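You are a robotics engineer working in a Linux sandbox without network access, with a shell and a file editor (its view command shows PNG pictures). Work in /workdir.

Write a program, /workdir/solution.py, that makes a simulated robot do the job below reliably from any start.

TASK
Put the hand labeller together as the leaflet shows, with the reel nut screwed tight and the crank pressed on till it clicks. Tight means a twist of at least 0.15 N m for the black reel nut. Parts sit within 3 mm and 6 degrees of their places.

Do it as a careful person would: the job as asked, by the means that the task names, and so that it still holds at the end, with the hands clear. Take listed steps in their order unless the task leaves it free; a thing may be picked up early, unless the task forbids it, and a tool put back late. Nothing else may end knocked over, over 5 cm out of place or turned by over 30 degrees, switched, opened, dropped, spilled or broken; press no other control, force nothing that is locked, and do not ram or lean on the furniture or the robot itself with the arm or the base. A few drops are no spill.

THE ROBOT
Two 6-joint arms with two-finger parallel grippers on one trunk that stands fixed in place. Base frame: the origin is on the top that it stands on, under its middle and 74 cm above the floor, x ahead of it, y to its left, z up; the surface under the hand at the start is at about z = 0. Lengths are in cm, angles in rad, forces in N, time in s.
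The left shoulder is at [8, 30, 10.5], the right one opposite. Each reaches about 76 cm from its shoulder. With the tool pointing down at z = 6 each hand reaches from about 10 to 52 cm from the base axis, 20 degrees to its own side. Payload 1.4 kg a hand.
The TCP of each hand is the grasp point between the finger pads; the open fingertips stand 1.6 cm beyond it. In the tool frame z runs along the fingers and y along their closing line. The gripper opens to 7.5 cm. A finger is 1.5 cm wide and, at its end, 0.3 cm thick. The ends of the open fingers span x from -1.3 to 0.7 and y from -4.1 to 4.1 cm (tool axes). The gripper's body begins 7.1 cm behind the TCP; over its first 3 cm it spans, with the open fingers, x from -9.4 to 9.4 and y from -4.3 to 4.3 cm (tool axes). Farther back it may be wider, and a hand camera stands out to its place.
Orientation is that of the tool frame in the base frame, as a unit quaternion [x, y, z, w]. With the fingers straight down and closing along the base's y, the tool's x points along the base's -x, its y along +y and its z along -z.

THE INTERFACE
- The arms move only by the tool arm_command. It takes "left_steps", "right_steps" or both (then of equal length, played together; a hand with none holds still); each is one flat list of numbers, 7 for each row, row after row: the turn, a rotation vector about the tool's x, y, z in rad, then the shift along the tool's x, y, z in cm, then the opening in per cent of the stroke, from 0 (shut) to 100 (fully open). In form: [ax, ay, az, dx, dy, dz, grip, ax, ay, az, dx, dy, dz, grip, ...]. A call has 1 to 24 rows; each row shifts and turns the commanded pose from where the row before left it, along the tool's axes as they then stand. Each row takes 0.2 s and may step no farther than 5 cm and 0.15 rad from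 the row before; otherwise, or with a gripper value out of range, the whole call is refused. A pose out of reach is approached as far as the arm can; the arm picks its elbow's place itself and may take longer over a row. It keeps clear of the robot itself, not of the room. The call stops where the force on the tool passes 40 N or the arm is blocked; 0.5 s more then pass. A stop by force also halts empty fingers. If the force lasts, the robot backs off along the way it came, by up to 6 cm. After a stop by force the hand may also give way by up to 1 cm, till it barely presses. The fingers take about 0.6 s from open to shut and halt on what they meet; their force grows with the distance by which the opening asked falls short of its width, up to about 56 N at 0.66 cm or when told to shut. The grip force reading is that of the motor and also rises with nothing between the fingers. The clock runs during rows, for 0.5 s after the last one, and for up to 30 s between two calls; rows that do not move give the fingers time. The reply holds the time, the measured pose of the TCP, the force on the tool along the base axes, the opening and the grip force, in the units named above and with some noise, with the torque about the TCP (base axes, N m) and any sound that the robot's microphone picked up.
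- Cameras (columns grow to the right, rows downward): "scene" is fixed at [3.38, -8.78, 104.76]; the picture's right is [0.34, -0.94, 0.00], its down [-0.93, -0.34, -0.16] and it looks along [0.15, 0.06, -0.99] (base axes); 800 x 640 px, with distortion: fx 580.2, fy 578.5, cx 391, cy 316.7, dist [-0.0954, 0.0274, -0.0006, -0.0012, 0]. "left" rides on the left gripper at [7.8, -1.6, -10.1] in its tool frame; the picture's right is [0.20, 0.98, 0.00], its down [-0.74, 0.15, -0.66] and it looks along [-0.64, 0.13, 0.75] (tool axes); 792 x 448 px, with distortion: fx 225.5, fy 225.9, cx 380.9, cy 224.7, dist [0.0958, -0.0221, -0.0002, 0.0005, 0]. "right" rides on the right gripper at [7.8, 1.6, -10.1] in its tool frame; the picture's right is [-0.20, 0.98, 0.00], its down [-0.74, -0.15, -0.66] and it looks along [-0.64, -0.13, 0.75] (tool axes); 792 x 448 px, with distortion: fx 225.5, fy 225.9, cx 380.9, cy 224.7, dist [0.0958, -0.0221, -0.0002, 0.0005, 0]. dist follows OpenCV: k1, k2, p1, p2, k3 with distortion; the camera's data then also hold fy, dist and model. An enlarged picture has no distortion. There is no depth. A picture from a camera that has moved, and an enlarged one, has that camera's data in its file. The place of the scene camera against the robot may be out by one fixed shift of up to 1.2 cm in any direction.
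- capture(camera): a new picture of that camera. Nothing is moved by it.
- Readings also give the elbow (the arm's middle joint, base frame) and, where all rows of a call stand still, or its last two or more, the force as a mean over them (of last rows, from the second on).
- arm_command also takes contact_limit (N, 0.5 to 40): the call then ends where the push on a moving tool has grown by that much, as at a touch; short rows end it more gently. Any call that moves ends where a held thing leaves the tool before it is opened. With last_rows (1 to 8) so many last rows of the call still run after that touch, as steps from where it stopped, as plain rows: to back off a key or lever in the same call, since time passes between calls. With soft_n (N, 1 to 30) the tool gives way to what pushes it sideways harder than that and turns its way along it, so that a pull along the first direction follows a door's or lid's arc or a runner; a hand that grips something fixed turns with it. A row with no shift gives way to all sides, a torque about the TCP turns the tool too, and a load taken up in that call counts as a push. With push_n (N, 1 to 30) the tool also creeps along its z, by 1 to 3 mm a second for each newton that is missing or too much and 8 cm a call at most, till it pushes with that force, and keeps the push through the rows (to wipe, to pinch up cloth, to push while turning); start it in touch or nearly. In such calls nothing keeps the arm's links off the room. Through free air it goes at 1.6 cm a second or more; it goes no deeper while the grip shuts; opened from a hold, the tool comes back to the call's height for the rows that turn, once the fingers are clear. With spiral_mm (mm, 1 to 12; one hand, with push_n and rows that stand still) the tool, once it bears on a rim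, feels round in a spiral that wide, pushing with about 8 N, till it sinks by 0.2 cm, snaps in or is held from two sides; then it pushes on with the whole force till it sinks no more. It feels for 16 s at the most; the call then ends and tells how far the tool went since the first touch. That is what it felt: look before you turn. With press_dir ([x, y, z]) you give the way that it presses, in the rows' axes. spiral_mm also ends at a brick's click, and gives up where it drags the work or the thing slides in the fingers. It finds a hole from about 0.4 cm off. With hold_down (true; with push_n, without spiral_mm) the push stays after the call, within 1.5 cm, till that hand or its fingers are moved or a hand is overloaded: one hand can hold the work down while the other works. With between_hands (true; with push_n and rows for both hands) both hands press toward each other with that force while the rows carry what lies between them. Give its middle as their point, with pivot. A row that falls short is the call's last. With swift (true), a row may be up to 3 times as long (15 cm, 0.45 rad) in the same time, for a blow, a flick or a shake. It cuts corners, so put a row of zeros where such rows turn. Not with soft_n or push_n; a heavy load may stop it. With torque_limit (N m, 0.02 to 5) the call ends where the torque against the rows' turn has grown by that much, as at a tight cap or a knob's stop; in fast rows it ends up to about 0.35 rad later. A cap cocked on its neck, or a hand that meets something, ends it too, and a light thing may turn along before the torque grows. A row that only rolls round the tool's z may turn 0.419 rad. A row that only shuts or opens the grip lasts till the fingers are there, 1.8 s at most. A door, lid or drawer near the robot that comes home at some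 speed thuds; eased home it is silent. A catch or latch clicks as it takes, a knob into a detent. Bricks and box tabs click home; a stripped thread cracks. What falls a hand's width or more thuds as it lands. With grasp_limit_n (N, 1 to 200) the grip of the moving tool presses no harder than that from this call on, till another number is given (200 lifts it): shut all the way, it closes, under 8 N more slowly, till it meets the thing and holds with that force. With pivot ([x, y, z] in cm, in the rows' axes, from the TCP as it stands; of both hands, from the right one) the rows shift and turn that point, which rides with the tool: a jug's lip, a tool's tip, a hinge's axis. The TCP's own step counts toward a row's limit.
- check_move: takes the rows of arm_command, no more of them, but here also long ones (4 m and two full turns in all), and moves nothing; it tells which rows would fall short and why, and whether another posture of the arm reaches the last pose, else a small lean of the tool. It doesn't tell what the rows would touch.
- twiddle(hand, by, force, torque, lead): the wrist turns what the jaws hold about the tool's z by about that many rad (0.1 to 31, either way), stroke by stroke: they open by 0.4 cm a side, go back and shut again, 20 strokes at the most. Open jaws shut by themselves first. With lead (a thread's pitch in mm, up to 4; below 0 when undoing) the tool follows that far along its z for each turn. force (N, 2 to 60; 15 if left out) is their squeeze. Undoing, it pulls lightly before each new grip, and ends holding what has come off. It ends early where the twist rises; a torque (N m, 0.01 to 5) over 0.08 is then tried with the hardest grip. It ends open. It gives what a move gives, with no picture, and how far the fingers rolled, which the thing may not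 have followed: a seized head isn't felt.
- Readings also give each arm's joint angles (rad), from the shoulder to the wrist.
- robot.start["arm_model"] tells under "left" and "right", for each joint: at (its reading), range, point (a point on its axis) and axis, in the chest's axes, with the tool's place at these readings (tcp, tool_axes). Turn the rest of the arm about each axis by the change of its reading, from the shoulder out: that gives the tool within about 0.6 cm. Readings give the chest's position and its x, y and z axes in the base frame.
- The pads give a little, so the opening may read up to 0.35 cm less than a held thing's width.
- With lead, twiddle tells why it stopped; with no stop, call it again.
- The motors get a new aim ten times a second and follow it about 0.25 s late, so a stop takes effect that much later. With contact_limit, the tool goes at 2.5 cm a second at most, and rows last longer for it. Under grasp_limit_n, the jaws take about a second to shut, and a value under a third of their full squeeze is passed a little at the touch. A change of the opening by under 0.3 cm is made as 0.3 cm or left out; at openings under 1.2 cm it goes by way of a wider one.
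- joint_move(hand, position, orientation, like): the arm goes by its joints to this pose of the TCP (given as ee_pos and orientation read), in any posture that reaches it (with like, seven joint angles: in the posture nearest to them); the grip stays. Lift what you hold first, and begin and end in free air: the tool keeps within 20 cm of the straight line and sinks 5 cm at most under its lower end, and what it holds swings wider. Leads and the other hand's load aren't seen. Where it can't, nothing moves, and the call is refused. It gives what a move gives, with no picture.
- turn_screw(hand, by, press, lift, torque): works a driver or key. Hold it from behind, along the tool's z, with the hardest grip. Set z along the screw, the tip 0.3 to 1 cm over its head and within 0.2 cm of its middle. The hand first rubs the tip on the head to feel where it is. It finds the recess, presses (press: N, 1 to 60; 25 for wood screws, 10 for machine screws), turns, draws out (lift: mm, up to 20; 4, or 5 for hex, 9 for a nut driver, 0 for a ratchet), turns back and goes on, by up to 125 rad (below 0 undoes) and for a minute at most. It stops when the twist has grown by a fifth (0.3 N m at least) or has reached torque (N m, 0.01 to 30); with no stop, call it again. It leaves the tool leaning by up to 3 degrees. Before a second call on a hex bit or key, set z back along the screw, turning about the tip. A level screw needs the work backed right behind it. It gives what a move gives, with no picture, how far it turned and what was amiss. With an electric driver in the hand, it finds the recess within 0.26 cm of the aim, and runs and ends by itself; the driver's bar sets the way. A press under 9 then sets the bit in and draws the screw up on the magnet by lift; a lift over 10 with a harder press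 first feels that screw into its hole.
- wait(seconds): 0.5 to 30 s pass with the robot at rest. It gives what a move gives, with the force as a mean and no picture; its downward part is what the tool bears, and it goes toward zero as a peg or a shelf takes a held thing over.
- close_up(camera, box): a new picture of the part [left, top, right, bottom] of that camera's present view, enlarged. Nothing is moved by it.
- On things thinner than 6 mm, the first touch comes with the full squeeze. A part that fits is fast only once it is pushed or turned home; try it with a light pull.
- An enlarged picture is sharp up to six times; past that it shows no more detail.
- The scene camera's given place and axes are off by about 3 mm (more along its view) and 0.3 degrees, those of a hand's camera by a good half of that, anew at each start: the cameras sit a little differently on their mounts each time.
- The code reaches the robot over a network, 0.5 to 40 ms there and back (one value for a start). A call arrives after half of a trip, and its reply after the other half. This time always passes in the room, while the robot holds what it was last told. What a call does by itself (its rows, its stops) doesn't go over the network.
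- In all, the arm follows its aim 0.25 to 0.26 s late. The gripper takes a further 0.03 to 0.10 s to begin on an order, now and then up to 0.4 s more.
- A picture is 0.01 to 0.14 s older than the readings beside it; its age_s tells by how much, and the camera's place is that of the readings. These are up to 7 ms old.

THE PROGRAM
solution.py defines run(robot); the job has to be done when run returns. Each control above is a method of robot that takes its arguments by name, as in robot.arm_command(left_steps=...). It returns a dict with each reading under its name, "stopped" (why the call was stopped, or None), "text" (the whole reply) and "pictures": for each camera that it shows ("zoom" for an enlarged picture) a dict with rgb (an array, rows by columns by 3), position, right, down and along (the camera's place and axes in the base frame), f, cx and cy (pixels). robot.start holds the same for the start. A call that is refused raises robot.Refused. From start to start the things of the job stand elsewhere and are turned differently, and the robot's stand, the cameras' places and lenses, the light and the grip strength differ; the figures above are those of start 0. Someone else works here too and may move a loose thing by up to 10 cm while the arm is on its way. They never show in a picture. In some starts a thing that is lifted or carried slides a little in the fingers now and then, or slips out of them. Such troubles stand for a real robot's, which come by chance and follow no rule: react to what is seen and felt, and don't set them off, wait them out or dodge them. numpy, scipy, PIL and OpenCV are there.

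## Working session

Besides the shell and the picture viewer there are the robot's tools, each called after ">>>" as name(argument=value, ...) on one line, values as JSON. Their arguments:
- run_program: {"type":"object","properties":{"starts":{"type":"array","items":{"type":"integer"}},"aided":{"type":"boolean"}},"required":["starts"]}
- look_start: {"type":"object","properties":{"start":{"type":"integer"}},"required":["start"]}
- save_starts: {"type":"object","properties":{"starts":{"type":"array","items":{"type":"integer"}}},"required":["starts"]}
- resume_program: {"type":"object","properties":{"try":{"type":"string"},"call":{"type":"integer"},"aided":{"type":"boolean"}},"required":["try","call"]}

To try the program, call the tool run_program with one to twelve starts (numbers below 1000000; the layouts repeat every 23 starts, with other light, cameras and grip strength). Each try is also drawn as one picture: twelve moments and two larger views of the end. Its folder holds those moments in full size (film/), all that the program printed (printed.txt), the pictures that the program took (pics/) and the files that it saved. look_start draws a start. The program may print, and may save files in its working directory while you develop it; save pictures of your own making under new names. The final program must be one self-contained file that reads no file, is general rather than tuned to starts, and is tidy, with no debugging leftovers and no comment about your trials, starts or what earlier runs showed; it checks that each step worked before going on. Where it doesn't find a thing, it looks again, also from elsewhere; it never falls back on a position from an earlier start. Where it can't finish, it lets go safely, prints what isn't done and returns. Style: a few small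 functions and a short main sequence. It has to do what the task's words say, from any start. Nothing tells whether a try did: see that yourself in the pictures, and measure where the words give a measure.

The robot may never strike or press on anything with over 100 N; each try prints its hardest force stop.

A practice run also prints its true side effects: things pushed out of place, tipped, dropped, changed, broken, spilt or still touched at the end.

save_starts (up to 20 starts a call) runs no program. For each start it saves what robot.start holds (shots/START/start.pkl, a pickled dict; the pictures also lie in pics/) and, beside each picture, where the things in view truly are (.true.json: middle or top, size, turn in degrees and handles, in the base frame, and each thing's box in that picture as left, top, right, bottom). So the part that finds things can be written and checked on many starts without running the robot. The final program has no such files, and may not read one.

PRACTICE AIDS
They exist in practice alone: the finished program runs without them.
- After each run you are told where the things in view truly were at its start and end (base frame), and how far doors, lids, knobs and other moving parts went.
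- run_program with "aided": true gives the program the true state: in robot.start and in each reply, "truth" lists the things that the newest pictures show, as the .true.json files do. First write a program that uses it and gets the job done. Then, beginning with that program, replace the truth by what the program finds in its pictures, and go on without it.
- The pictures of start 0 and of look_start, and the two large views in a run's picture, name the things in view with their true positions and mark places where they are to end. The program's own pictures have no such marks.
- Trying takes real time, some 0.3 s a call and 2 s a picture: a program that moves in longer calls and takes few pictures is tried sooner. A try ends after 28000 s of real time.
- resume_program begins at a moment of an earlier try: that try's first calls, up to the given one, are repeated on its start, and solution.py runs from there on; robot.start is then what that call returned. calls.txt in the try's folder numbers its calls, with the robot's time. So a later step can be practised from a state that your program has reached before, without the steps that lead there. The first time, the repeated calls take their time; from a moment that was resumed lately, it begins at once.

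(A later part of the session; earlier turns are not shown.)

```bash
cd /workdir && ls dev && wc -l dev/*.py
```

```text
a_geometry.py
b2_parts.py
b_shapes.py
ba.py
basegroups.pkl
build.py
c_arm.py
core.py
d_vision.py
dbg.py
e_finding.py
ed.py
f_arm.py
fit_arm_error.py
fit_finger.py
fit_parts.py
g_bench.py
h_travel.py
i_survey.py
j_plan.py
k_steps.py
l.sh
l_finish.py
lib0.py
lib1.py
m_main.py
main_dev.txt
plan_test.py
sheet.py
show.py
    77 dev/a_geometry.py
   115 dev/b2_parts.py
    86 dev/b_shapes.py
    43 dev/ba.py
     6 dev/build.py
    99 dev/c_arm.py
     2 dev/core.py
   175 dev/d_vision.py
    98 dev/dbg.py
   134 dev/e_finding.py
    17 dev/ed.py
   184 dev/f_arm.py
    21 dev/fit_arm_error.py
    42 dev/fit_finger.py
    43 dev/fit_parts.py
   156 dev/g_bench.py
   110 dev/h_travel.py
   119 dev/i_survey.py
   139 dev/j_plan.py
   168 dev/k_steps.py
   120 dev/l_finish.py
    66 dev/lib0.py
    20 dev/lib1.py
    72 dev/m_main.py
    28 dev/plan_test.py
    21 dev/sheet.py
    11 dev/show.py
  2172 total
```

```bash
cd /workdir && cat dev/build.py dev/a_geometry.py dev/b_shapes.py dev/b2_parts.py dev/c_arm.py
```

```text
import glob,sys,re
fs=sorted(glob.glob('/workdir/dev/[a-z]_*.py')+glob.glob('/workdir/dev/[a-z][0-9]_*.py'),key=lambda f:f.split('/')[-1].split('_')[0])
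src=''.join(open(f).read() for f in fs)
if sys.argv[1]=='dev': src+='\n\n'+open('/workdir/dev/dbg.py').read()+''.join(a+'\n' for a in sys.argv[2:])
else: src=''.join(l for l in src.splitlines(True) if not l.rstrip().endswith('# DEV'))
open('/workdir/solution.py','w').write(src); compile(src,'solution.py','exec'); print(len(src.splitlines()),'lines')
import contextlib
import copy
import functools
import itertools
import re

import cv2
import numpy as np
from numpy.linalg import inv, norm
from scipy.ndimage import median_filter
from scipy.optimize import least_squares
from scipy.spatial import ConvexHull
from scipy.spatial.transform import Rotation

# ---------------------------------------------------------------- poses (4 x 4, cm and rad)

X, Y, Z = np.eye(3)
DEG = np.pi / 180
RANDOM = np.random.default_rng(1)


def pose(at=(0, 0, 0), turn=(0, 0, 0)):
    """Pose(s) from a place and a rotation vector."""
    at, turn = np.broadcast_arrays(np.array(at, float), np.array(turn, float))
    out = np.zeros(at.shape[:-1] + (4, 4))
    out[..., :3, :3] = Rotation.from_rotvec(turn.reshape(-1, 3).copy()).as_matrix().reshape(at.shape + (3,))
    out[..., :3, 3], out[..., 3, 3] = at, 1
    return out


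def frame(x, y, z, at):
    out = np.eye(4)
    out[:3] = np.column_stack([x, y, z, at])
    return out


def spin(axis, angle):
    return pose(turn=np.multiply.outer(angle, axis))


def turn_of(p):
    return Rotation.from_matrix(p[..., :3, :3]).as_rotvec()


def place(p, points):
    """Points carried by a pose."""
    return np.asarray(points) @ np.swapaxes(p[..., :3, :3], -1, -2) + (p[:3, 3] if p.ndim == 2 else p[..., None, :3, 3])


def nudge(p, step):
    """A pose turned about its own origin by step[:3] and shifted by step[3:], both along the outer axes."""
    out = pose(turn=step[:3]) @ p
    out[:3, 3] = p[:3, 3] + step[3:]
    return out


def gap(start, goal):
    """The step that nudges start onto goal."""
    return np.r_[turn_of(goal @ inv(start)), goal[:3, 3] - start[:3, 3]]


def unit(v):
    return v / np.maximum(norm(v, axis=-1, keepdims=True), 1e-9)


def angle_between(a, b):
    return np.arctan2(norm(np.cross(a, b), axis=-1), np.sum(a * b, axis=-1))


def levelled(p, height):
    """A pose with the same place and heading seen from above, but upright and at this height."""
    return pose((*p[:2, 3], height), np.arctan2(p[1, 0], p[0, 0]) * Z)


def within(p, points, half_x, half_y):
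    """Which points lie over a level rectangle about a pose."""
    return (np.abs((points[..., :2] - p[:2, 3]) @ p[:2, :2]) < (half_x, half_y)).all(-1)


# ---------------------------------------------------------------- shapes

class Solid:
    """A convex body; its edges count by weight in a fit. An inner one stands for a bore or a mark on another."""

    def __init__(self, points, weight=1.0, inner=False):
        self.points, self.weight, self.inner = np.array(points, float), weight, inner
        hull = ConvexHull(self.points)
        self.planes = np.unique(hull.equations.round(5), axis=0)
        face, corner = np.nonzero(hull.neighbors > np.arange(len(hull.simplices))[:, None])
        normals = hull.equations[np.stack([face, hull.neighbors[face, corner]], 1), :3]
        ends = np.stack([hull.simplices[face, (corner + k) % 3] for k in (1, 2)], 1)
        bend = angle_between(normals[:, 0], normals[:, 1])
        self.ends, self.normals, self.sharp = ends[bend > 0.01], normals[bend > 0.01], bend[bend > 0.01] > 50 * DEG
        self.middle = (self.points.min(0) + self.points.max(0)) / 2
        self.half, self.radius = np.ptp(self.points, axis=0) / 2, norm(self.points - self.middle, axis=1).max()

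    def outline(self, eye, spacing):
        """Evenly spread points, with their directions, on the edges that show from eye."""
        facing = np.einsum("eki,ei->ek", self.normals, eye - self.points[self.ends[:, 0]]) > 0.05
        ends = self.ends[(facing[:, 0] != facing[:, 1]) | (facing.all(1) & self.sharp)]
        start, span = self.points[ends[:, 0]], self.points[ends[:, 1]] - self.points[ends[:, 0]]
        length = norm(span, axis=1)
        count = np.floor(length / spacing + np.arange(len(ends)) * 0.618 % 1).astype(int)
        edge = np.repeat(np.arange(len(ends)), count)
        share = (np.arange(len(edge)) - (np.cumsum(count) - count)[edge] + 0.5) / count[edge]
        self.last = ends[edge], share  # DEV
        return start[edge] + share[:, None] * span[edge], unit(span[edge])

    def hides(self, points, eye, margin):
        """Which points lie behind this body, grown by margin, as seen from eye."""
        rays = eye - points
        near = norm(np.cross(self.middle - points, unit(rays)), axis=1) < self.radius + margin
        out = np.zeros(len(points), bool)
        depth = points[near] @ self.planes[:, :3].T + self.planes[:, 3] - margin
        rate = rays[near] @ self.planes[:, :3].T
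        cross = -depth / np.where(np.abs(rate) < 1e-9, 1e-9, rate)
        out[near] = np.where(rate < 0, cross, 0).max(1, initial=0) < np.where(rate >= 0, cross, 1).min(1, initial=1)
        return out

    def distance(self, points):
        return (points @ self.planes[:, :3].T + self.planes[:, 3]).max(-1)


def lathe(profile, at=(0, 0), sides=40, **looks):
    """A body of revolution about z from (radius, height) pairs."""
    a = np.arange(sides) * 2 * np.pi / sides
    return Solid([(at[0] + r * c, at[1] + r * s, z) for r, z in profile for c, s in zip(np.cos(a), np.sin(a))], **looks)


def drum(radius, low, high, at=(0, 0), **looks):
    return lathe([(radius, low), (radius, high)], at, **looks)


def bore(radius, low, high, at=(0, 0)):
    return drum(radius, low, high, at, inner=True)


def prism(corners, low, high, **looks):
    return Solid([(x, y, z) for z in (low, high) for x, y in corners], **looks)


def box(xs, ys, zs, rounding=0.0, **looks):
    corners = np.array(list(itertools.product(xs, ys, zs)), float)
    if not rounding:
        return Solid(corners, **looks)
    outward = np.sign(corners - corners.mean(0))
    ball = unit(np.array([d for d in itertools.product(range(4), repeat=3) if sum(d) == 3], float))
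    return Solid((corners[:, None] + rounding * outward[:, None] * (ball - 1)).reshape(-1, 3), **looks)


def moved(shape, at):
    return [Solid(place(at, solid.points), solid.weight, solid.inner) for solid in shape]


def gaps(balls, bodies, far=3.0):
    """The least distance, up to far, from balls (x, y, z, radius) to each solid of bodies (shape, pose)."""
    balls, out = balls.reshape(-1, 4), []
    for shape, at in bodies:
        local = place(inv(at), balls[:, :3])
        for solid in (s for s in shape if not s.inner):
            near = (np.abs(local - solid.middle) < solid.half + balls[:, 3:] + far).all(1)
            out.append((solid.distance(local[near]) - balls[near, 3]).min(initial=far))
    return np.array(out)


# ---------------------------------------------------------------- the labeller, its board and the leaflet

def pin(at, radius, top):
    return lathe([(radius, 1.2), (radius, top - 0.35), (radius - 0.12, top)], at, sides=20, weight=2.0)


def flanged(radius, thickness, boss, height, hole):
    return [drum(radius, 0, thickness), drum(boss, thickness, height), bore(hole, 0, height)]


def rounded(radius, low, high, rounding, at):
    corner = [(rounding * (1 - np.sin(a)), rounding * (1 - np.cos(a))) for a in np.linspace(0, np.pi / 2, 4)]
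    return lathe([(radius - r, z) for r, rise in corner for z in (low + rise, high - rise)], at, sides=24)


def flip(height):
    return pose((0, 0, height), np.pi * X)


BOARD_TOP, BASE_FOOT, BASE_TOP = 0.8, 1.1, 1.2
SPINDLE, DRUM_PIN, SPOOL_PIN, SLOT = (-7.8, 1.2), (6.8, 3.0), (0.0, 4.2), (3.6, -4.0)
ROLLER_PINS, NEST_PINS = ((0.4, -1.8), (-3.6, -5.2)), ((7.8, -4.8), (10.6, -4.8))
PLATE_STAND = pose((6, 11, BOARD_TOP))
SPINS = spin(Z, np.arange(24) * 15 * DEG)
ONLY = np.eye(4)[None]

BOARD = [box((-33, 33), (-15, 15), (0, BOARD_TOP)), box((3.8, 8.2), (10.2, 11.8), (BOARD_TOP, 1.6)),
         box((26.35, 27.15), (-1.5, 0.5), (BOARD_TOP, 2.0))]
BASE = [box((-13, 13), (-7.5, 7.5), (0, BASE_TOP), 0.15), drum(0.5, BASE_TOP, 4.9, SPINDLE, sides=20, weight=2.0),
        lathe([(0.4, 4.9), (0.4, 6.25), (0.28, 6.6)], SPINDLE, sides=20, weight=2.0), pin(DRUM_PIN, 0.5, 3.9),
        pin(SPOOL_PIN, 0.4, 4.5), *(pin(at, 0.3, 4.4) for at in ROLLER_PINS), *(pin(at, 0.3, 2.5) for at in NEST_PINS),
        box((1.6, 5.6), (-4.65, -3.35), (BASE_TOP, 2.27), weight=2.0),
        box((2.05, 5.15), (-4.2, -3.8), (BASE_TOP, 2.27), weight=2.0, inner=True)]
LEAFLET = [Solid([(x, y, z) for x in (-21, 21) for y, z in ((-9.8, 0.15), (5.4, 26.5), (5.7, 26.35), (-9.5, 0))]),
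           Solid([(x, y, z) for x in (-20, 20) for y, z in ((-9, 0), (5.7, 25.5), (9.7, 0))], weight=0)]
SURROUNDINGS = [box((57, 90), (-70, 70), (0, 90)), box((-90, -60), (-70, 70), (0, 25))]


class Kind:
    """What is known of a kind of part, in its own frame (origin under its middle, z up as it is fitted).

    colour is that of the first solid; the best of its grips comes first;
    rests are the turns (degrees about x and y) in which it can lie; twins are the poses that look alike.
    """

    def __init__(self, name, shape, colour, grips, rests, twins=SPINS):
        self.name, self.shape, self.colour, self.grips, self.twins = name, shape, np.array(colour, float), grips, twins
        self.points = np.vstack([solid.points for solid in shape if not solid.inner])
        self.middle = (self.points.min(0) + self.points.max(0)) / 2
        self.radius = norm(self.points - self.middle, axis=1).max()
        self.round = len(twins) >= len(SPINS)
        self.rests = [self.resting(x, y) for x, y in rests]
        self.tumbles = [self.resting(x, y) for x in range(0, 181 if self.round else 360, 26)
                        for y in ([0] if self.round else range(-78, 79, 26)) if x % 52 == 0 or abs(y) < 60]
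        grid = np.stack(np.meshgrid(*(np.arange(low + 0.1, high, 0.3) for low, high in
                                      zip(self.points.min(0), self.points.max(0)))), -1).reshape(-1, 3)
        inside = [np.any([solid.distance(grid) < 0 for solid in shape if solid.inner == inner], 0) for inner in (False, True)]
        self.filling = grid[inside[0] & ~inside[1]]

    def resting(self, about_x, about_y):
        """The pose in which the part, turned by so many degrees, lies over the origin."""
        turn = spin(X, about_x * DEG) @ spin(Y, about_y * DEG)
        return pose(-np.r_[place(turn, self.middle)[:2], place(turn, self.points)[:, 2].min()]) @ turn


def grip(point, width, headings=(0,), depths=(1.0, 1.3)):
    """A point to take between the pads, the width there, and the hand's headings (degrees) and distances from it."""
    return point, width, headings, depths


def either_way_up(twins, height):
    return np.concatenate([twins, flip(height) @ twins])


ROLLER = Kind("white roller", [drum(0.9, 0, 2.8), bore(0.33, 0, 2.8)], (245, 240, 215),
              [grip((0, 0, 1.6), 1.8)], [(0, 0), (90, 0)], either_way_up(SPINS, 2.8))
NEST = Kind("orange nest",
            [box((-2.2, 2.2), (-1.45, -0.05), (0, 1.6)), *(bore(0.35, 0, 1.6, (x, -0.75)) for x in (-1.4, 1.4)),
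             *(prism([(0, -0.05), (0, 0.2), (1.2 * s, 1.45), (2.2 * s, 1.45), (2.2 * s, -0.05)], 0, 1.6) for s in (-1, 1))],
            (212, 126, 58), [grip((0, -0.2, 0.95), 4.4, [90, 270])], [(0, 0), (90, 0), (-90, 0), (0, 90), (0, -90)],
            np.array([np.eye(4), pose((0, 0, 1.6), np.pi * Y)]))
PLATE = Kind("peel plate", [box((-1.5, 1.5), (-0.15, 0.15), (0, 3.4))], (170, 170, 160),
             [grip((0, 0, 2.5), 0.3), grip((0, 0, 2.7), 3.0, [90], (1.55, 1.85, 2.1))], [(90, 0), (0, 0)], either_way_up(SPINS[::12], 3.4))
HUB = Kind("grey hub", flanged(4.2, 0.3, 1.2, 2.6, 0.53), (140, 141, 133),
           [grip((0, 0, 1.6), 2.4)], [(0, 0), (142.5, 0), (180, 0)])
ROLL = Kind("label roll", [drum(2.9, 0, 2.2), bore(1.45, 0, 2.2), bore(1.25, 0, 2.2)], (232, 222, 180),
            [grip((0, 0, 1.15), 5.8)], [(0, 0), (90, 0)], either_way_up(SPINS, 2.2))
COVER = Kind("red cover", flanged(4.2, 0.26, 1.2, 1.4, 0.53), (190, 88, 76),
             [grip((0, 0, 1.15), 2.4)], [(0, 0), (180, 0)])
NUT = Kind("black nut", [drum(1.3, 0.18, 1.3), drum(0.8, 0, 0.18), bore(0.433, 0, 1.3)], (60, 60, 56),
           [grip((0, 0, 0.9), 2.6)], [(0, 0), (90, 0), (180, 0)])
SPOOL = Kind("blue spool", flanged(2.6, 0.3, 1.1, 2.9, 0.43), (49, 80, 127),
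             [grip((0, 0, 1.8), 2.2)], [(0, 0), (120, 0), (180, 0)])
DRUM = Kind("black drum", [drum(2.2, 0.1, 2.7), drum(1.2, 0, 2.8), lathe([(0.5, 2.8), (0.5, 3.65), (0.38, 4.0)], sides=20)],
            (51, 51, 47), [grip((0, 0, 3.5), 1.0), grip((0, 0, 1.5), 4.4)], [(0, 0), (90, 0), (144, 0)])
CRANK = Kind("crank", [rounded(0.8, 1.8, 4.0, 0.3, (3.8, 0)), box((-1.1, 4.6), (-0.85, 0.85), (1.2, 1.7), 0.15),
                       drum(1.1, 0, 1.2), bore(0.53, 0, 1.2)], (55, 55, 52),
             [grip((0, 0, 0.85), 2.2, [0, 180]), grip((1.75, 0, 1.4), 5.7, [90, 270]), grip((3.8, 0, 3.0), 1.6, range(0, 360, 30))], [(94, 0), (-94, 0), (0, 0)], ONLY)
WOOD, GREEN, TABLE = np.array([(160, 145, 115), (82, 117, 80), (188, 184, 168)], float)


class Step:
    """A step of the leaflet: the part, its seat in the base's frame, and how far above that it meets what takes it."""

    def __init__(self, kind, over, height, entry):
        self.kind, self.seat, self.travel = kind, pose((*over, height)), entry - height


JOB = [*(Step(ROLLER, at, BASE_TOP, 4.4) for at in ROLLER_PINS), Step(NEST, (9.2, -4.05), BASE_TOP, 2.5),
       Step(PLATE, SLOT, BASE_TOP, 2.27), Step(HUB, SPINDLE, BASE_TOP, 6.6), Step(ROLL, SPINDLE, 1.5, 3.8),
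       Step(COVER, SPINDLE, 3.8, 6.6), Step(NUT, SPINDLE, 5.95, 6.6), Step(SPOOL, SPOOL_PIN, BASE_TOP, 4.5),
       Step(DRUM, DRUM_PIN, BASE_TOP, 3.9), Step(CRANK, DRUM_PIN, 4.1, 5.2)]
NUT_SEAT, CRANK_SEAT = pose((*SPINDLE, 5.2)), pose((*DRUM_PIN, 4.0))


# ---------------------------------------------------------------- the arm's kinematics and bulk

HANDS = ("left", "right")
SIDE = {"left": 1, "right": -1}
SHOULDER = {hand: np.array([6.0, 30.0 * side, 10.5]) for hand, side in SIDE.items()}
LINKS = [((0, 0, 0), Z), ((2, 0, 0), Y), ((0, 0, 26.4), Y), ((-6, 0, 24.5), Y), ((0, 0, 7.4), X), ((0, 0, 0), Z)]
MASSES = [(1, (0, 0, 13), 1.5), (2, (-5, 0, 13), 1.0), (3, (-2, 0, 4), 0.45), (4, (0, 0, 2), 0.4), (5, (1, 0, 7), 0.7)]
TOOL = pose((4.4, 0, 16.65))
LOWEST = np.array([-2.58, -1.53, 0.04, -1.536, -1.536, -2.059])
HIGHEST = np.array([2.58, 2.05, 3.05, 1.536, 1.536, 2.059])
STROKE = 7.5


def link_poses(hand, q):
    """The frames of the six joints and of the tool, for joint angles (... x 6)."""
    frames = [pose(SHOULDER[hand])]
    for k, (offset, axis) in enumerate(LINKS):
        frames.append(frames[-1] @ pose(offset, np.multiply.outer(q[..., k], axis)))
    return frames[1:] + [frames[-1] @ TOOL]


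def joints_for(hand, tool, offsets=0.0):
    """Joint angles for tool pose(s), and how far (rad) they stay from every limit; below zero: out of reach."""
    wrist = (tool @ inv(TOOL))[..., :3, 3] - SHOULDER[hand]
    swing = np.arctan2(wrist[..., 1], wrist[..., 0])
    local = spin(Z, -swing) @ tool
    pitch = np.arctan2(local[..., 0, 2], local[..., 2, 2]) % (2 * np.pi)
    yaw = -np.arcsin(np.clip(local[..., 1, 2], -1, 1))
    rest = spin(X, -yaw) @ spin(Y, -pitch) @ local
    out = np.hypot(wrist[..., 0], wrist[..., 1]) - 2 - 7.4 * np.sin(pitch)
    up = wrist[..., 2] - 7.4 * np.cos(pitch)
    upper, fore = 26.4, np.hypot(6, 24.5)
    cosine = (out ** 2 + up ** 2 - upper ** 2 - fore ** 2) / (2 * upper * fore)
    bend = np.arccos(np.clip(cosine, -1, 1))
    lift = np.arctan2(out, up) - np.arctan2(fore * np.sin(bend), upper + fore * np.cos(bend))
    elbow = bend + np.arctan2(6, 24.5)
    q = np.stack([swing, lift, elbow, pitch - lift - elbow, yaw, np.arctan2(rest[..., 1, 0], rest[..., 0, 0])], -1)
    return q, np.minimum(np.minimum(q - offsets - LOWEST, HIGHEST - q + offsets).min(-1), 2 * (0.97 - cosine))


def weight_torques(hand, q):
    """What the arm's own weight asks of joints two to five (N m)."""
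    frames, torques = link_poses(hand, q), np.zeros(q.shape)
    for link, middle, mass in MASSES:
        for joint in range(1, link + 1):
            lever = (frames[link] @ np.r_[middle, 1])[..., :3] - frames[joint][..., :3, 3]
            torques[..., joint] += np.sum(np.cross(lever, -0.0981 * mass * Z) * (frames[joint][..., :3, :3] @ LINKS[joint][1]), -1)
    return torques[..., 1:5]


def pointing(at, heading, lean=0.0):
    """Tool pose(s) with the fingers down, the camera behind them as seen along heading, leaning that way by lean."""
    return pose(at) @ spin(Z, heading) @ spin(Y, np.pi - lean)


def finger_shape(width):
    """Both fingers as the hand's camera sees them, in the tool's frame."""
    pad = [(x, y, z) for x, z in ((-0.57, 1.58), (0.52, 1.58), (1.1, -5.8), (-5.4, -5.8), (-1.96, 0)) for y in (0, 0.12)]
    knee = [(x, y, -1.14) for x in (0.71, -2.4) for y in (0.12, 0.61)]
    tip = [(x, y, z) for x, z in ((-0.55, 1.58), (0.5, 1.58), (-1.76, 0)) for y in (0.12, 0.29)]
    root = [(x, y, z) for x in (-4.9, 1.08) for y in (0.12, 2.35) for z in (-5.8, -6.5)]
    fingers = [Solid(np.add(points, (0, width / 2 + 0.015, 0)) * (1, side, 1), weight)
               for side in (1, -1) for points, weight in ((pad, 1), (tip + knee, 1), (knee + root, 0))]
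    return fingers + [box((-9, 1.3), (-4.6, 4.6), (-10, -6.7), weight=0)]


def hand_balls(width, side):
    """Balls (x, y, z, radius) that fill the gripper and its camera, in the tool's frame."""
    balls = []
    for z in (1.58, 1.1, 0.6, 0, -0.7, -1.5, -2.4, -3.4, -4.4, -5.3, -6.2):
        back = np.interp(z, (-6.2, -5.3, -3.6, 0, 1.58), (-8, -6, -4.2, -2, -0.6))
        front, thick = np.interp(z, (-5.8, 1.58), (1.1, 0.6)), np.interp(z, (-5.9, -1.15, 1.58), (2.3, 0.6, 0.3))
        radius = 0.07 * (1.58 - z)
        for x in np.linspace(back, front, 2 + int((front - back) / (0.45 + 2 * radius))):
            balls += [(x, s * (width / 2 + y), z, radius) for s in (1, -1) for y in (radius, thick)]
    balls += [(x, y, -8.4, 1.8) for x in np.linspace(-8.2, 0, 5) for y in np.linspace(-3.3, 3.3, 4)]
    balls += [(x, y, -6.1, 0.8) for x in (-9.2, -7.8) for y in np.linspace(-3.8, 3.8, 7)]
    balls += [(-4.4, 0, -12, 3.4), (-8.3, 0, -11.8, 2.4), (1.5, -0.6 * side, -12.3, 1.2), (4.8, -1.1 * side, -11.6, 1.2)]
    return np.array(balls + [(8.3, -1.6 * side, -10.7, 2.0)])


def carried(poses, balls):
    """Balls carried by each of several poses."""
    points = place(poses, balls[:, :3])
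    return np.concatenate([points, np.broadcast_to(balls[:, 3:], points.shape[:-1] + (1,))], -1)


def arm_balls(frames):
    """Balls that fill the upper arm, and balls that fill the forearm and wrist, for link_poses' frames."""
    upper = carried(frames[1], np.array([(0, 2, 0, 3.8), (0, -2, 0, 3.8)] + [(0, 0, z, 3.9) for z in range(3, 28, 3)]))
    fore = carried(frames[2], np.array([(-6, 0, z, 4.5) for z in np.linspace(2, 24.5, 7)]))
    return upper, np.concatenate([fore, carried(frames[3], np.array([(0, 0, 3.5, 4.8), (0, 0, 7.4, 4.6)]))], -2)


STAND = [drum(5.0, 0, 2.5, sides=12), drum(2.5, 0, 90, sides=12),
         *(drum(4.2, 0, 8, SHOULDER[hand][:2], sides=12) for hand in HANDS),
         *(box((2.4, 9.6), np.add(SHOULDER[hand][1], (-10, 10)), (0, 0.5)) for hand in HANDS)]
```

```bash
cd /workdir && cat dev/d_vision.py dev/e_finding.py
```

```text
# ---------------------------------------------------------------- fitting shapes to pictures

class View:
    """An enlarged (undistorted) picture with its camera's pose, and the bodies that may hide things in it."""

    def __init__(self, picture, camera=None, screens=()):
        self.camera = camera_pose(picture) if camera is None else camera
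        self.f, self.centre = picture["f"], np.array([picture["cx"], picture["cy"]])
        self.image, self.screens = picture["rgb"].astype(np.float32), list(screens)
        self.size = np.array(self.image.shape[1::-1])
        self.slopes = {}

    def behind(self, screens):
        """The same view with more bodies that may hide things."""
        view = copy.copy(self)
        view.screens = self.screens + screens
        return view

    def project(self, points):
        local = place(inv(self.camera), points)
        return self.f * local[..., :2] / np.maximum(local[..., 2:], 1e-3) + self.centre

    def scale(self, at):
        """Pixels per cm at a pose."""
        return self.f / norm(at[:3, 3] - self.camera[:3, 3])

    def ray(self, pixels):
        flat = (np.asarray(pixels, float) - self.centre) / self.f
        return np.concatenate([flat, np.ones_like(flat[..., :1])], -1) @ self.camera[:3, :3].T

    def on_level(self, pixels, height):
        ray = self.ray(pixels)
        return self.camera[:3, 3] + ray * (height - self.camera[2, 3]) / ray[..., 2:]

    def holds(self, pixels, border=3):
        return ((pixels > border) & (pixels < self.size - 1 - border)).all(-1)

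    def edge_strength(self, pixels, normals, level):
        """Colour change across the normals at pixels (points x steps x 2), in units of the picture's grain."""
        if level not in self.slopes:
            image = self.image
            for _ in range(level):
                image = cv2.pyrDown(image)
            image = cv2.GaussianBlur(image, (0, 0), 0.8)
            gx, gy = cv2.Sobel(image, -1, 1, 0), cv2.Sobel(image, -1, 0, 1)
            self.slopes[level] = gx, gy, np.median(norm(gx[::3, ::3], axis=2)) + 1.5
        gx, gy, grain = self.slopes[level]
        at = (pixels / 2 ** level).astype(np.float32)
        gx, gy = (cv2.remap(g, at, None, cv2.INTER_LINEAR) for g in (gx, gy))
        nx, ny = normals.T[:, :, None, None].astype(np.float32)
        across, along = norm(gx * nx + gy * ny, axis=2), norm(gy * nx - gx * ny, axis=2)
        return np.maximum(across - along, 0) * self.holds(pixels) / grain


def camera_pose(picture):
    axes = Rotation.from_matrix(np.column_stack([picture["right"], picture["down"], picture["along"]]))
    return pose(picture["position"], axes.as_rotvec())


def enlarge(robot, name, camera, points=None):
    """An enlarged picture of the part of a camera's view that holds these points, or of all of it."""
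    lens = robot.start["pictures"][name]
    size = np.array(lens["rgb"].shape[1::-1])
    low, high = np.zeros(2), size
    if points is not None:
        local = place(inv(camera), points)
        flat = np.clip(local[:, :2] / np.maximum(local[:, 2:], 0.1), -1.6, 1.6)
        square = np.sum(flat ** 2, 1, keepdims=True)
        pixels = flat * (1 + lens["dist"][0] * square + lens["dist"][1] * square ** 2) * lens["f"] + (lens["cx"], lens["cy"])
        low, high = np.clip(pixels.min(0), 0, size), np.clip(pixels.max(0), 0, size)
    half = size / 2 * np.clip(1.1 * ((high - low) / size).max(), 1 / 6, 1)
    middle = np.clip((low + high) / 2, half, size - half)
    return robot.close_up(camera=name, box=[int(v) for v in np.r_[middle - half, middle + half]])["pictures"]["zoom"]


def around(middle, radius):
    return middle + radius * np.vstack([np.eye(3), -np.eye(3)])


def contour(view, shape, at, spacing):
    """The visible edge points of a shape at a pose: places and directions in its own frame, and weights."""
    eye = place(inv(at), view.camera[:3, 3])
    found = [solid.outline(eye, spacing * min(1.0, solid.radius ** 0.5) if solid.weight else np.inf) for solid in shape]
    points, tangents = (np.concatenate(part) for part in zip(*found))
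    owner = np.repeat(np.arange(len(shape)), [len(p) for p, _ in found])
    world = place(at, points)
    keep = view.holds(view.project(world)) & (norm(np.cross(tangents, unit(eye - points)), axis=1) > 0.15)
    for index, solid in enumerate(shape):
        keep &= ~solid.hides(points, eye, -0.01) | (owner == index)
    for solids, where, margin in view.screens:
        back = inv(where)
        for solid in solids:
            keep &= ~solid.hides(place(back, world), place(back, view.camera[:3, 3]), margin)
    view.last = owner[keep], np.concatenate([s.last[0] for s in shape])[keep], np.concatenate([s.last[1] for s in shape])[keep]  # DEV
    return points[keep], tangents[keep], np.array([solid.weight for solid in shape])[owner[keep]]


class Matches:
    """The picture's edges found within reach (cm) across a shape's contour."""

    STEPS = np.arange(-9, 10)

    def __init__(self, view, shape, at, reach, spacing):
        self.view = view
        self.points, tangents, self.weights = contour(view, shape, at, spacing)
        world = place(at, self.points)
        self.pixels = view.project(world)
        along = unit(view.project(world + 0.01 * tangents @ at[:3, :3].T) - self.pixels)
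        self.normals = along[:, ::-1] * [1, -1]
        self.offsets = self.strength = np.zeros((len(world), len(self.STEPS) - 2))
        self.stride = 1.0
        if len(world):
            self.stride = max(0.7, reach * view.f / np.median(norm(world - view.camera[:3, 3], axis=1)) / 8)
            line = self.pixels[:, None] + self.stride * self.STEPS[:, None] * self.normals[:, None]
            s = view.edge_strength(line, self.normals, int(np.clip(np.log2(self.stride) + 0.2, 0, 4)))
            before, here, after = s[:, :-2], s[:, 1:-1], s[:, 2:]
            self.offsets = self.stride * (self.STEPS[1:-1] + 0.5 * (before - after) / np.minimum(before - 2 * here + after, -1e-6))
            self.strength = ((here > before) & (here >= after)) * here ** 2 / (here ** 2 + 25)
            self.strength *= np.sqrt(here / (here.max(1, keepdims=True) + 1e-6))

    def pull(self, at, width):
        """Per point: the way (pixels) to the likely edge, the trust in it, and how a step of the pose moves it."""
        world = place(at, self.points)
        shift = np.sum((self.view.project(world) - self.pixels) * self.normals, 1)
        miss = self.offsets - shift[:, None]
        chance = self.strength * np.exp(-0.5 * (miss / (width * self.stride)) ** 2)
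        total = chance.sum(1)
        local = place(inv(self.view.camera), world)
        slope = np.column_stack([self.normals, -np.sum(self.normals * local[:, :2], 1) / local[:, 2]])
        slope = (self.view.f / local[:, 2:] * slope) @ self.view.camera[:3, :3].T
        jacobian = np.hstack([np.cross(world - at[:3, 3], slope), slope])
        return (chance * miss).sum(1) / (total + 1e-9), total / (total + 0.15), jacobian


class Fit:
    """A fitted pose with its covariance, and the share (score) of the contour's weight that lies on edges."""

    def __init__(self, at, cov, score, seen):
        self.at, self.cov, self.score, self.seen = at, cov, score, seen


def fit(views, shape, prior, cov, reaches, start=None, spacing=None):
    """The pose near prior that lays the shape's contour on the edges of the pictures."""
    at, belief = (prior if start is None else start), inv(cov)
    for reach in reaches:
        matches = [Matches(view, shape, at, reach, spacing or min(0.3, 12 / view.scale(at))) for view in views]
        for width in (4, 3, 2, 1.5, 1, 0.8, 0.8):
            information, wanted = belief.copy(), belief @ gap(at, prior)
            for match in matches:
                miss, trust, jacobian = match.pull(at, width)
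                weighted = jacobian.T * (0.1 * trust * match.weights / (width * match.stride) ** 2)
                information += weighted @ jacobian
                wanted += weighted @ miss
            at = nudge(at, np.linalg.solve(information, wanted))
    seen = sum(match.weights.sum() for match in matches)
    found = sum(match.pull(at, 0.8)[1] @ match.weights for match in matches)
    return Fit(at, inv(information), found / (seen + 1e-6), seen)


def spread(turn, shift, lever=np.zeros(3)):
    """A covariance from the spreads of turn (rad) and shift (cm), each one number or three, of a point at lever."""
    carry = np.eye(6)
    carry[3:, :3] = np.cross(lever, np.eye(3)).T
    return carry @ np.diag(np.r_[np.ones(3) * turn, np.ones(3) * shift] ** 2) @ carry.T


def best_fit(views, shape, priors, cov, reaches, keep=3, jitters=0):
    """Fit roughly from each of several poses, and from random ones about them, then finely from the best."""
    steps = np.vstack([np.zeros(6), 0.7 * RANDOM.multivariate_normal(np.zeros(6), cov, jitters)])
    spacing = np.clip(30 / views[0].scale(priors[0]), 0.2, max(0.4, max(solid.radius for solid in shape) / 15))
    rough = [(fit(views, shape, prior, cov, reaches[:1], nudge(prior, step), spacing), prior) for prior in priors for step in steps]
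    rough.sort(key=lambda pair: -pair[0].score)
    return max((fit(views, shape, prior, cov, reaches[1:], first.at) for first, prior in rough[:keep]), key=lambda f: f.score)


# ---------------------------------------------------------------- finding things by their colour

def likeness(colours, colour, darker=0.3, brighter=0.25, tint=0.06):
    """How well (0 to 1) colours match a colour, given how much darker, brighter or tinted they may look."""
    seen, wanted = np.log(colours + 15), np.log(colour + 15)
    bright = (seen - wanted).mean(-1)
    hue = norm(seen - wanted - bright[..., None], axis=-1) / (tint * (1 + 6 * np.std(wanted, axis=-1) * 3 ** 0.5))
    return np.exp(-0.5 * (hue ** 2 + (bright / np.where(bright < 0, darker, brighter)) ** 2))


class Map:
    """A picture redrawn as the table seen from straight above, without what the robot (balls) hides."""

    CELL, LEVEL = 0.25, 1.6
    GRID = np.stack(np.meshgrid(np.arange(-4, 64, CELL), np.arange(-60, 60, CELL), LEVEL, indexing="ij"), -1)[:, :, 0]

    def __init__(self, view, balls):
        self.view = view
        hidden = np.zeros(view.image.shape[:2], np.uint8)
        for ball in balls[place(inv(view.camera), balls[:, :3])[:, 2] > balls[:, 3] + 1]:
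            radius = ball[3] * view.f / norm(ball[:3] - view.camera[:3, 3])
            cv2.circle(hidden, view.project(ball[:3]).astype(int).tolist(), int(radius), 1, -1)
        pixels = view.project(self.GRID).astype(np.float32)
        self.shown = view.holds(pixels) & (cv2.remap(hidden, pixels, None, cv2.INTER_NEAREST) == 0)
        self.colours = cv2.remap(view.image, pixels, None, cv2.INTER_LINEAR) + 1

    def slab(self, tint, half_x, half_y, headings, height):
        """The pose of the rectangle within whose rim a tint (weights of log red, green, blue) stands out most."""
        tinted = np.log(self.colours + 15) @ tint
        tinted = np.where(self.shown, np.clip(tinted - np.median(tinted[self.shown]), -0.25, 0.25), 0).astype(np.float32)
        reach = int((np.hypot(half_x, half_y) + 3) / self.CELL)
        cells = np.stack(np.mgrid[-reach:reach + 1, -reach:reach + 1], -1) * self.CELL
        found = []
        for heading in headings:
            core, inner, outer = (within(spin(Z, heading), cells, half_x + d, half_y + d) for d in (-2, 0, 2))
            kernel = (inner & ~core) / (inner & ~core).sum() - (outer & ~inner) / (outer & ~inner).sum()
            match = cv2.filter2D(tinted, -1, kernel, borderType=cv2.BORDER_CONSTANT)
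            found.append((match.max(), *self.GRID[np.unravel_index(match.argmax(), match.shape)][:2], heading))
        _, x, y, heading = max(found)
        return pose((x, y, height), heading * Z)

    def balanced(self, board, base):
        """The map with the light's colour and unevenness taken out, and without the leaflet and the robot's stand."""
        ground = np.where(within(board, self.GRID, 33, 15)[..., None], WOOD, TABLE)
        ground[within(base, self.GRID, 13, 7.5)] = GREEN
        self.shown &= ~within(board @ pose((0, 40, 0)), self.GRID, 25, 23) & (norm(self.GRID[..., :2], axis=2) > 5.5)
        self.shown &= within(board, self.GRID, 54, 35)
        for shoulder in SHOULDER.values():
            self.shown &= ~within(pose(shoulder), self.GRID, 4, 10.5)
        light = self.colours / ground
        light[~self.shown] = np.median(light[self.shown], axis=0) if self.shown.any() else 1
        self.colours /= cv2.resize(median_filter(light[3::6, 3::6], (13, 13, 1)), self.shown.shape[::-1])
        bare = likeness(self.colours, ground, 0.1, 0.06, 0.03)
        rim = within(board, self.GRID, 34, 16) & ~within(board, self.GRID, 32, 14)
        bare[rim] = np.maximum(*(likeness(self.colours[rim], colour, 0.1, 0.06, 0.03) for colour in (WOOD, TABLE)))
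        self.odd = (1 - bare) * self.shown
        return self

    def spots(self, kind, taken, most=6):
        """Places, the likeliest first, where a patch of the kind's colour and size stands out on all sides."""
        like = likeness(self.colours, kind.colour) * self.odd
        size = kind.shape[0].half[0] / self.CELL
        disc = cv2.getStructuringElement(cv2.MORPH_ELLIPSE, (2 * int(size) + 1,) * 2)
        rim = cv2.GaussianBlur(like + 0.3 * ~self.shown, (0, 0), 0.2 * size)
        ring = [np.roll(rim, ((1.3 * size + 3) * way[:2, 0]).round().astype(int), (0, 1)) for way in SPINS[::2]]
        contrast = cv2.filter2D(like, -1, disc / disc.sum()) - np.percentile(ring, 70, axis=0)
        for middle, radius in taken:
            contrast[norm(self.GRID - self.view.on_level(self.view.project(middle), self.LEVEL), axis=2) < radius] = 0
        while most and contrast.max() > 0.06:
            spot = self.GRID[np.unravel_index(contrast.argmax(), contrast.shape)]
            contrast[norm(self.GRID - spot, axis=2) < kind.shape[0].radius + 1] = 0
            most -= 1
            yield spot

    def cells(self, points):
        cells = (self.view.on_level(self.view.project(points), self.LEVEL) - self.GRID[0, 0])[:, :2] / self.CELL
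        return tuple(np.clip(cells.round().astype(int), 0, np.array(self.shown.shape) - 1).T)

    def shows(self, point):
        return self.shown[self.cells(around(point, 1.5))].all()

    def agreement(self, kind, at):
        """How well the colours within the outline of a part's first solid match the part."""
        solid = kind.shape[0]
        cells = self.cells(place(at, solid.middle + 0.7 * (solid.points - solid.middle)))
        return (likeness(self.colours[cells], kind.colour) * self.odd[cells]).mean()


def identify(view, kind, spot, ground, rests, effort):
    """The best fit of a part, resting in any of these ways, that shows its first solid at spot."""
    fits = []
    for rest in rests:
        upright = kind.round and abs(rest[2, 2]) > 0.99
        poses = SPINS[:1 if upright else None:2] @ rest
        middles = place(poses, kind.shape[0].middle[None])[:, 0]
        poses[:, :3, 3] += view.on_level(view.project(spot), ground + middles[0, 2]) - middles
        off = 0.3 + 0.2 * kind.shape[0].radius
        cov = spread((0.18, 0.18, 0.3), (off, off, 0.4))
        fits.append(best_fit([view], kind.shape, poses, cov, (1.5 * off, 0.5, 0.25, 0.12), 4, effort * (12 if upright else 1)))
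    return max(fits, key=lambda f: f.score + 0.07 * (f is fits[0]))


def unspun(kind, at, like):
    """A round part's pose, turned about its own axis to be most like another."""
    turn = inv(at) @ like
    return at @ spin(Z, kind.round * np.arctan2(turn[1, 0] - turn[0, 1], turn[0, 0] + turn[1, 1]))


def laid_flat(kind, at, ground):
    """The pose nearest to at in which a part rests on a level surface."""
    ups = np.array([(rest @ twin)[2, :3] for rest in kind.rests for twin in kind.twins]) @ at[:3, :3].T
    up = ups[ups[:, 2].argmax()]
    flat = spin(unit(np.cross(up, Z)), angle_between(up, Z)) @ at
    flat[:2, 3] += (place(at, kind.middle) - place(flat, kind.middle))[:2]
    flat[2, 3] += ground - place(flat, kind.points)[:, 2].min()
    return flat


def track(views, kind, at, cov, drift=0.05):
    """Fit a part in one view after the other, whose places may drift by so many cm; the score is that of the last."""
    for view in views:
        doubt = np.clip(np.trace(cov[3:, 3:]) ** 0.5 + kind.radius * np.trace(cov[:3, :3]) ** 0.5 / 3, 0.25, 1.2)
        reach = min(doubt, 0.8 * np.ptp(kind.points, axis=0).min())
        found = best_fit([view], kind.shape, [at], cov, np.geomspace(reach, 0.07, 4), jitters=int(18 * doubt ** 2 / reach))
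        at = found.at = unspun(kind, found.at, at)
        cov = found.cov + spread(4 * DEG * drift, drift * np.array([1, 1, 0.5]))
    return found


def likelier(plain, free):
    """The fit with the tighter prior, unless the other is clearly better."""
    return plain if plain.score > free.score - 0.06 else free
```

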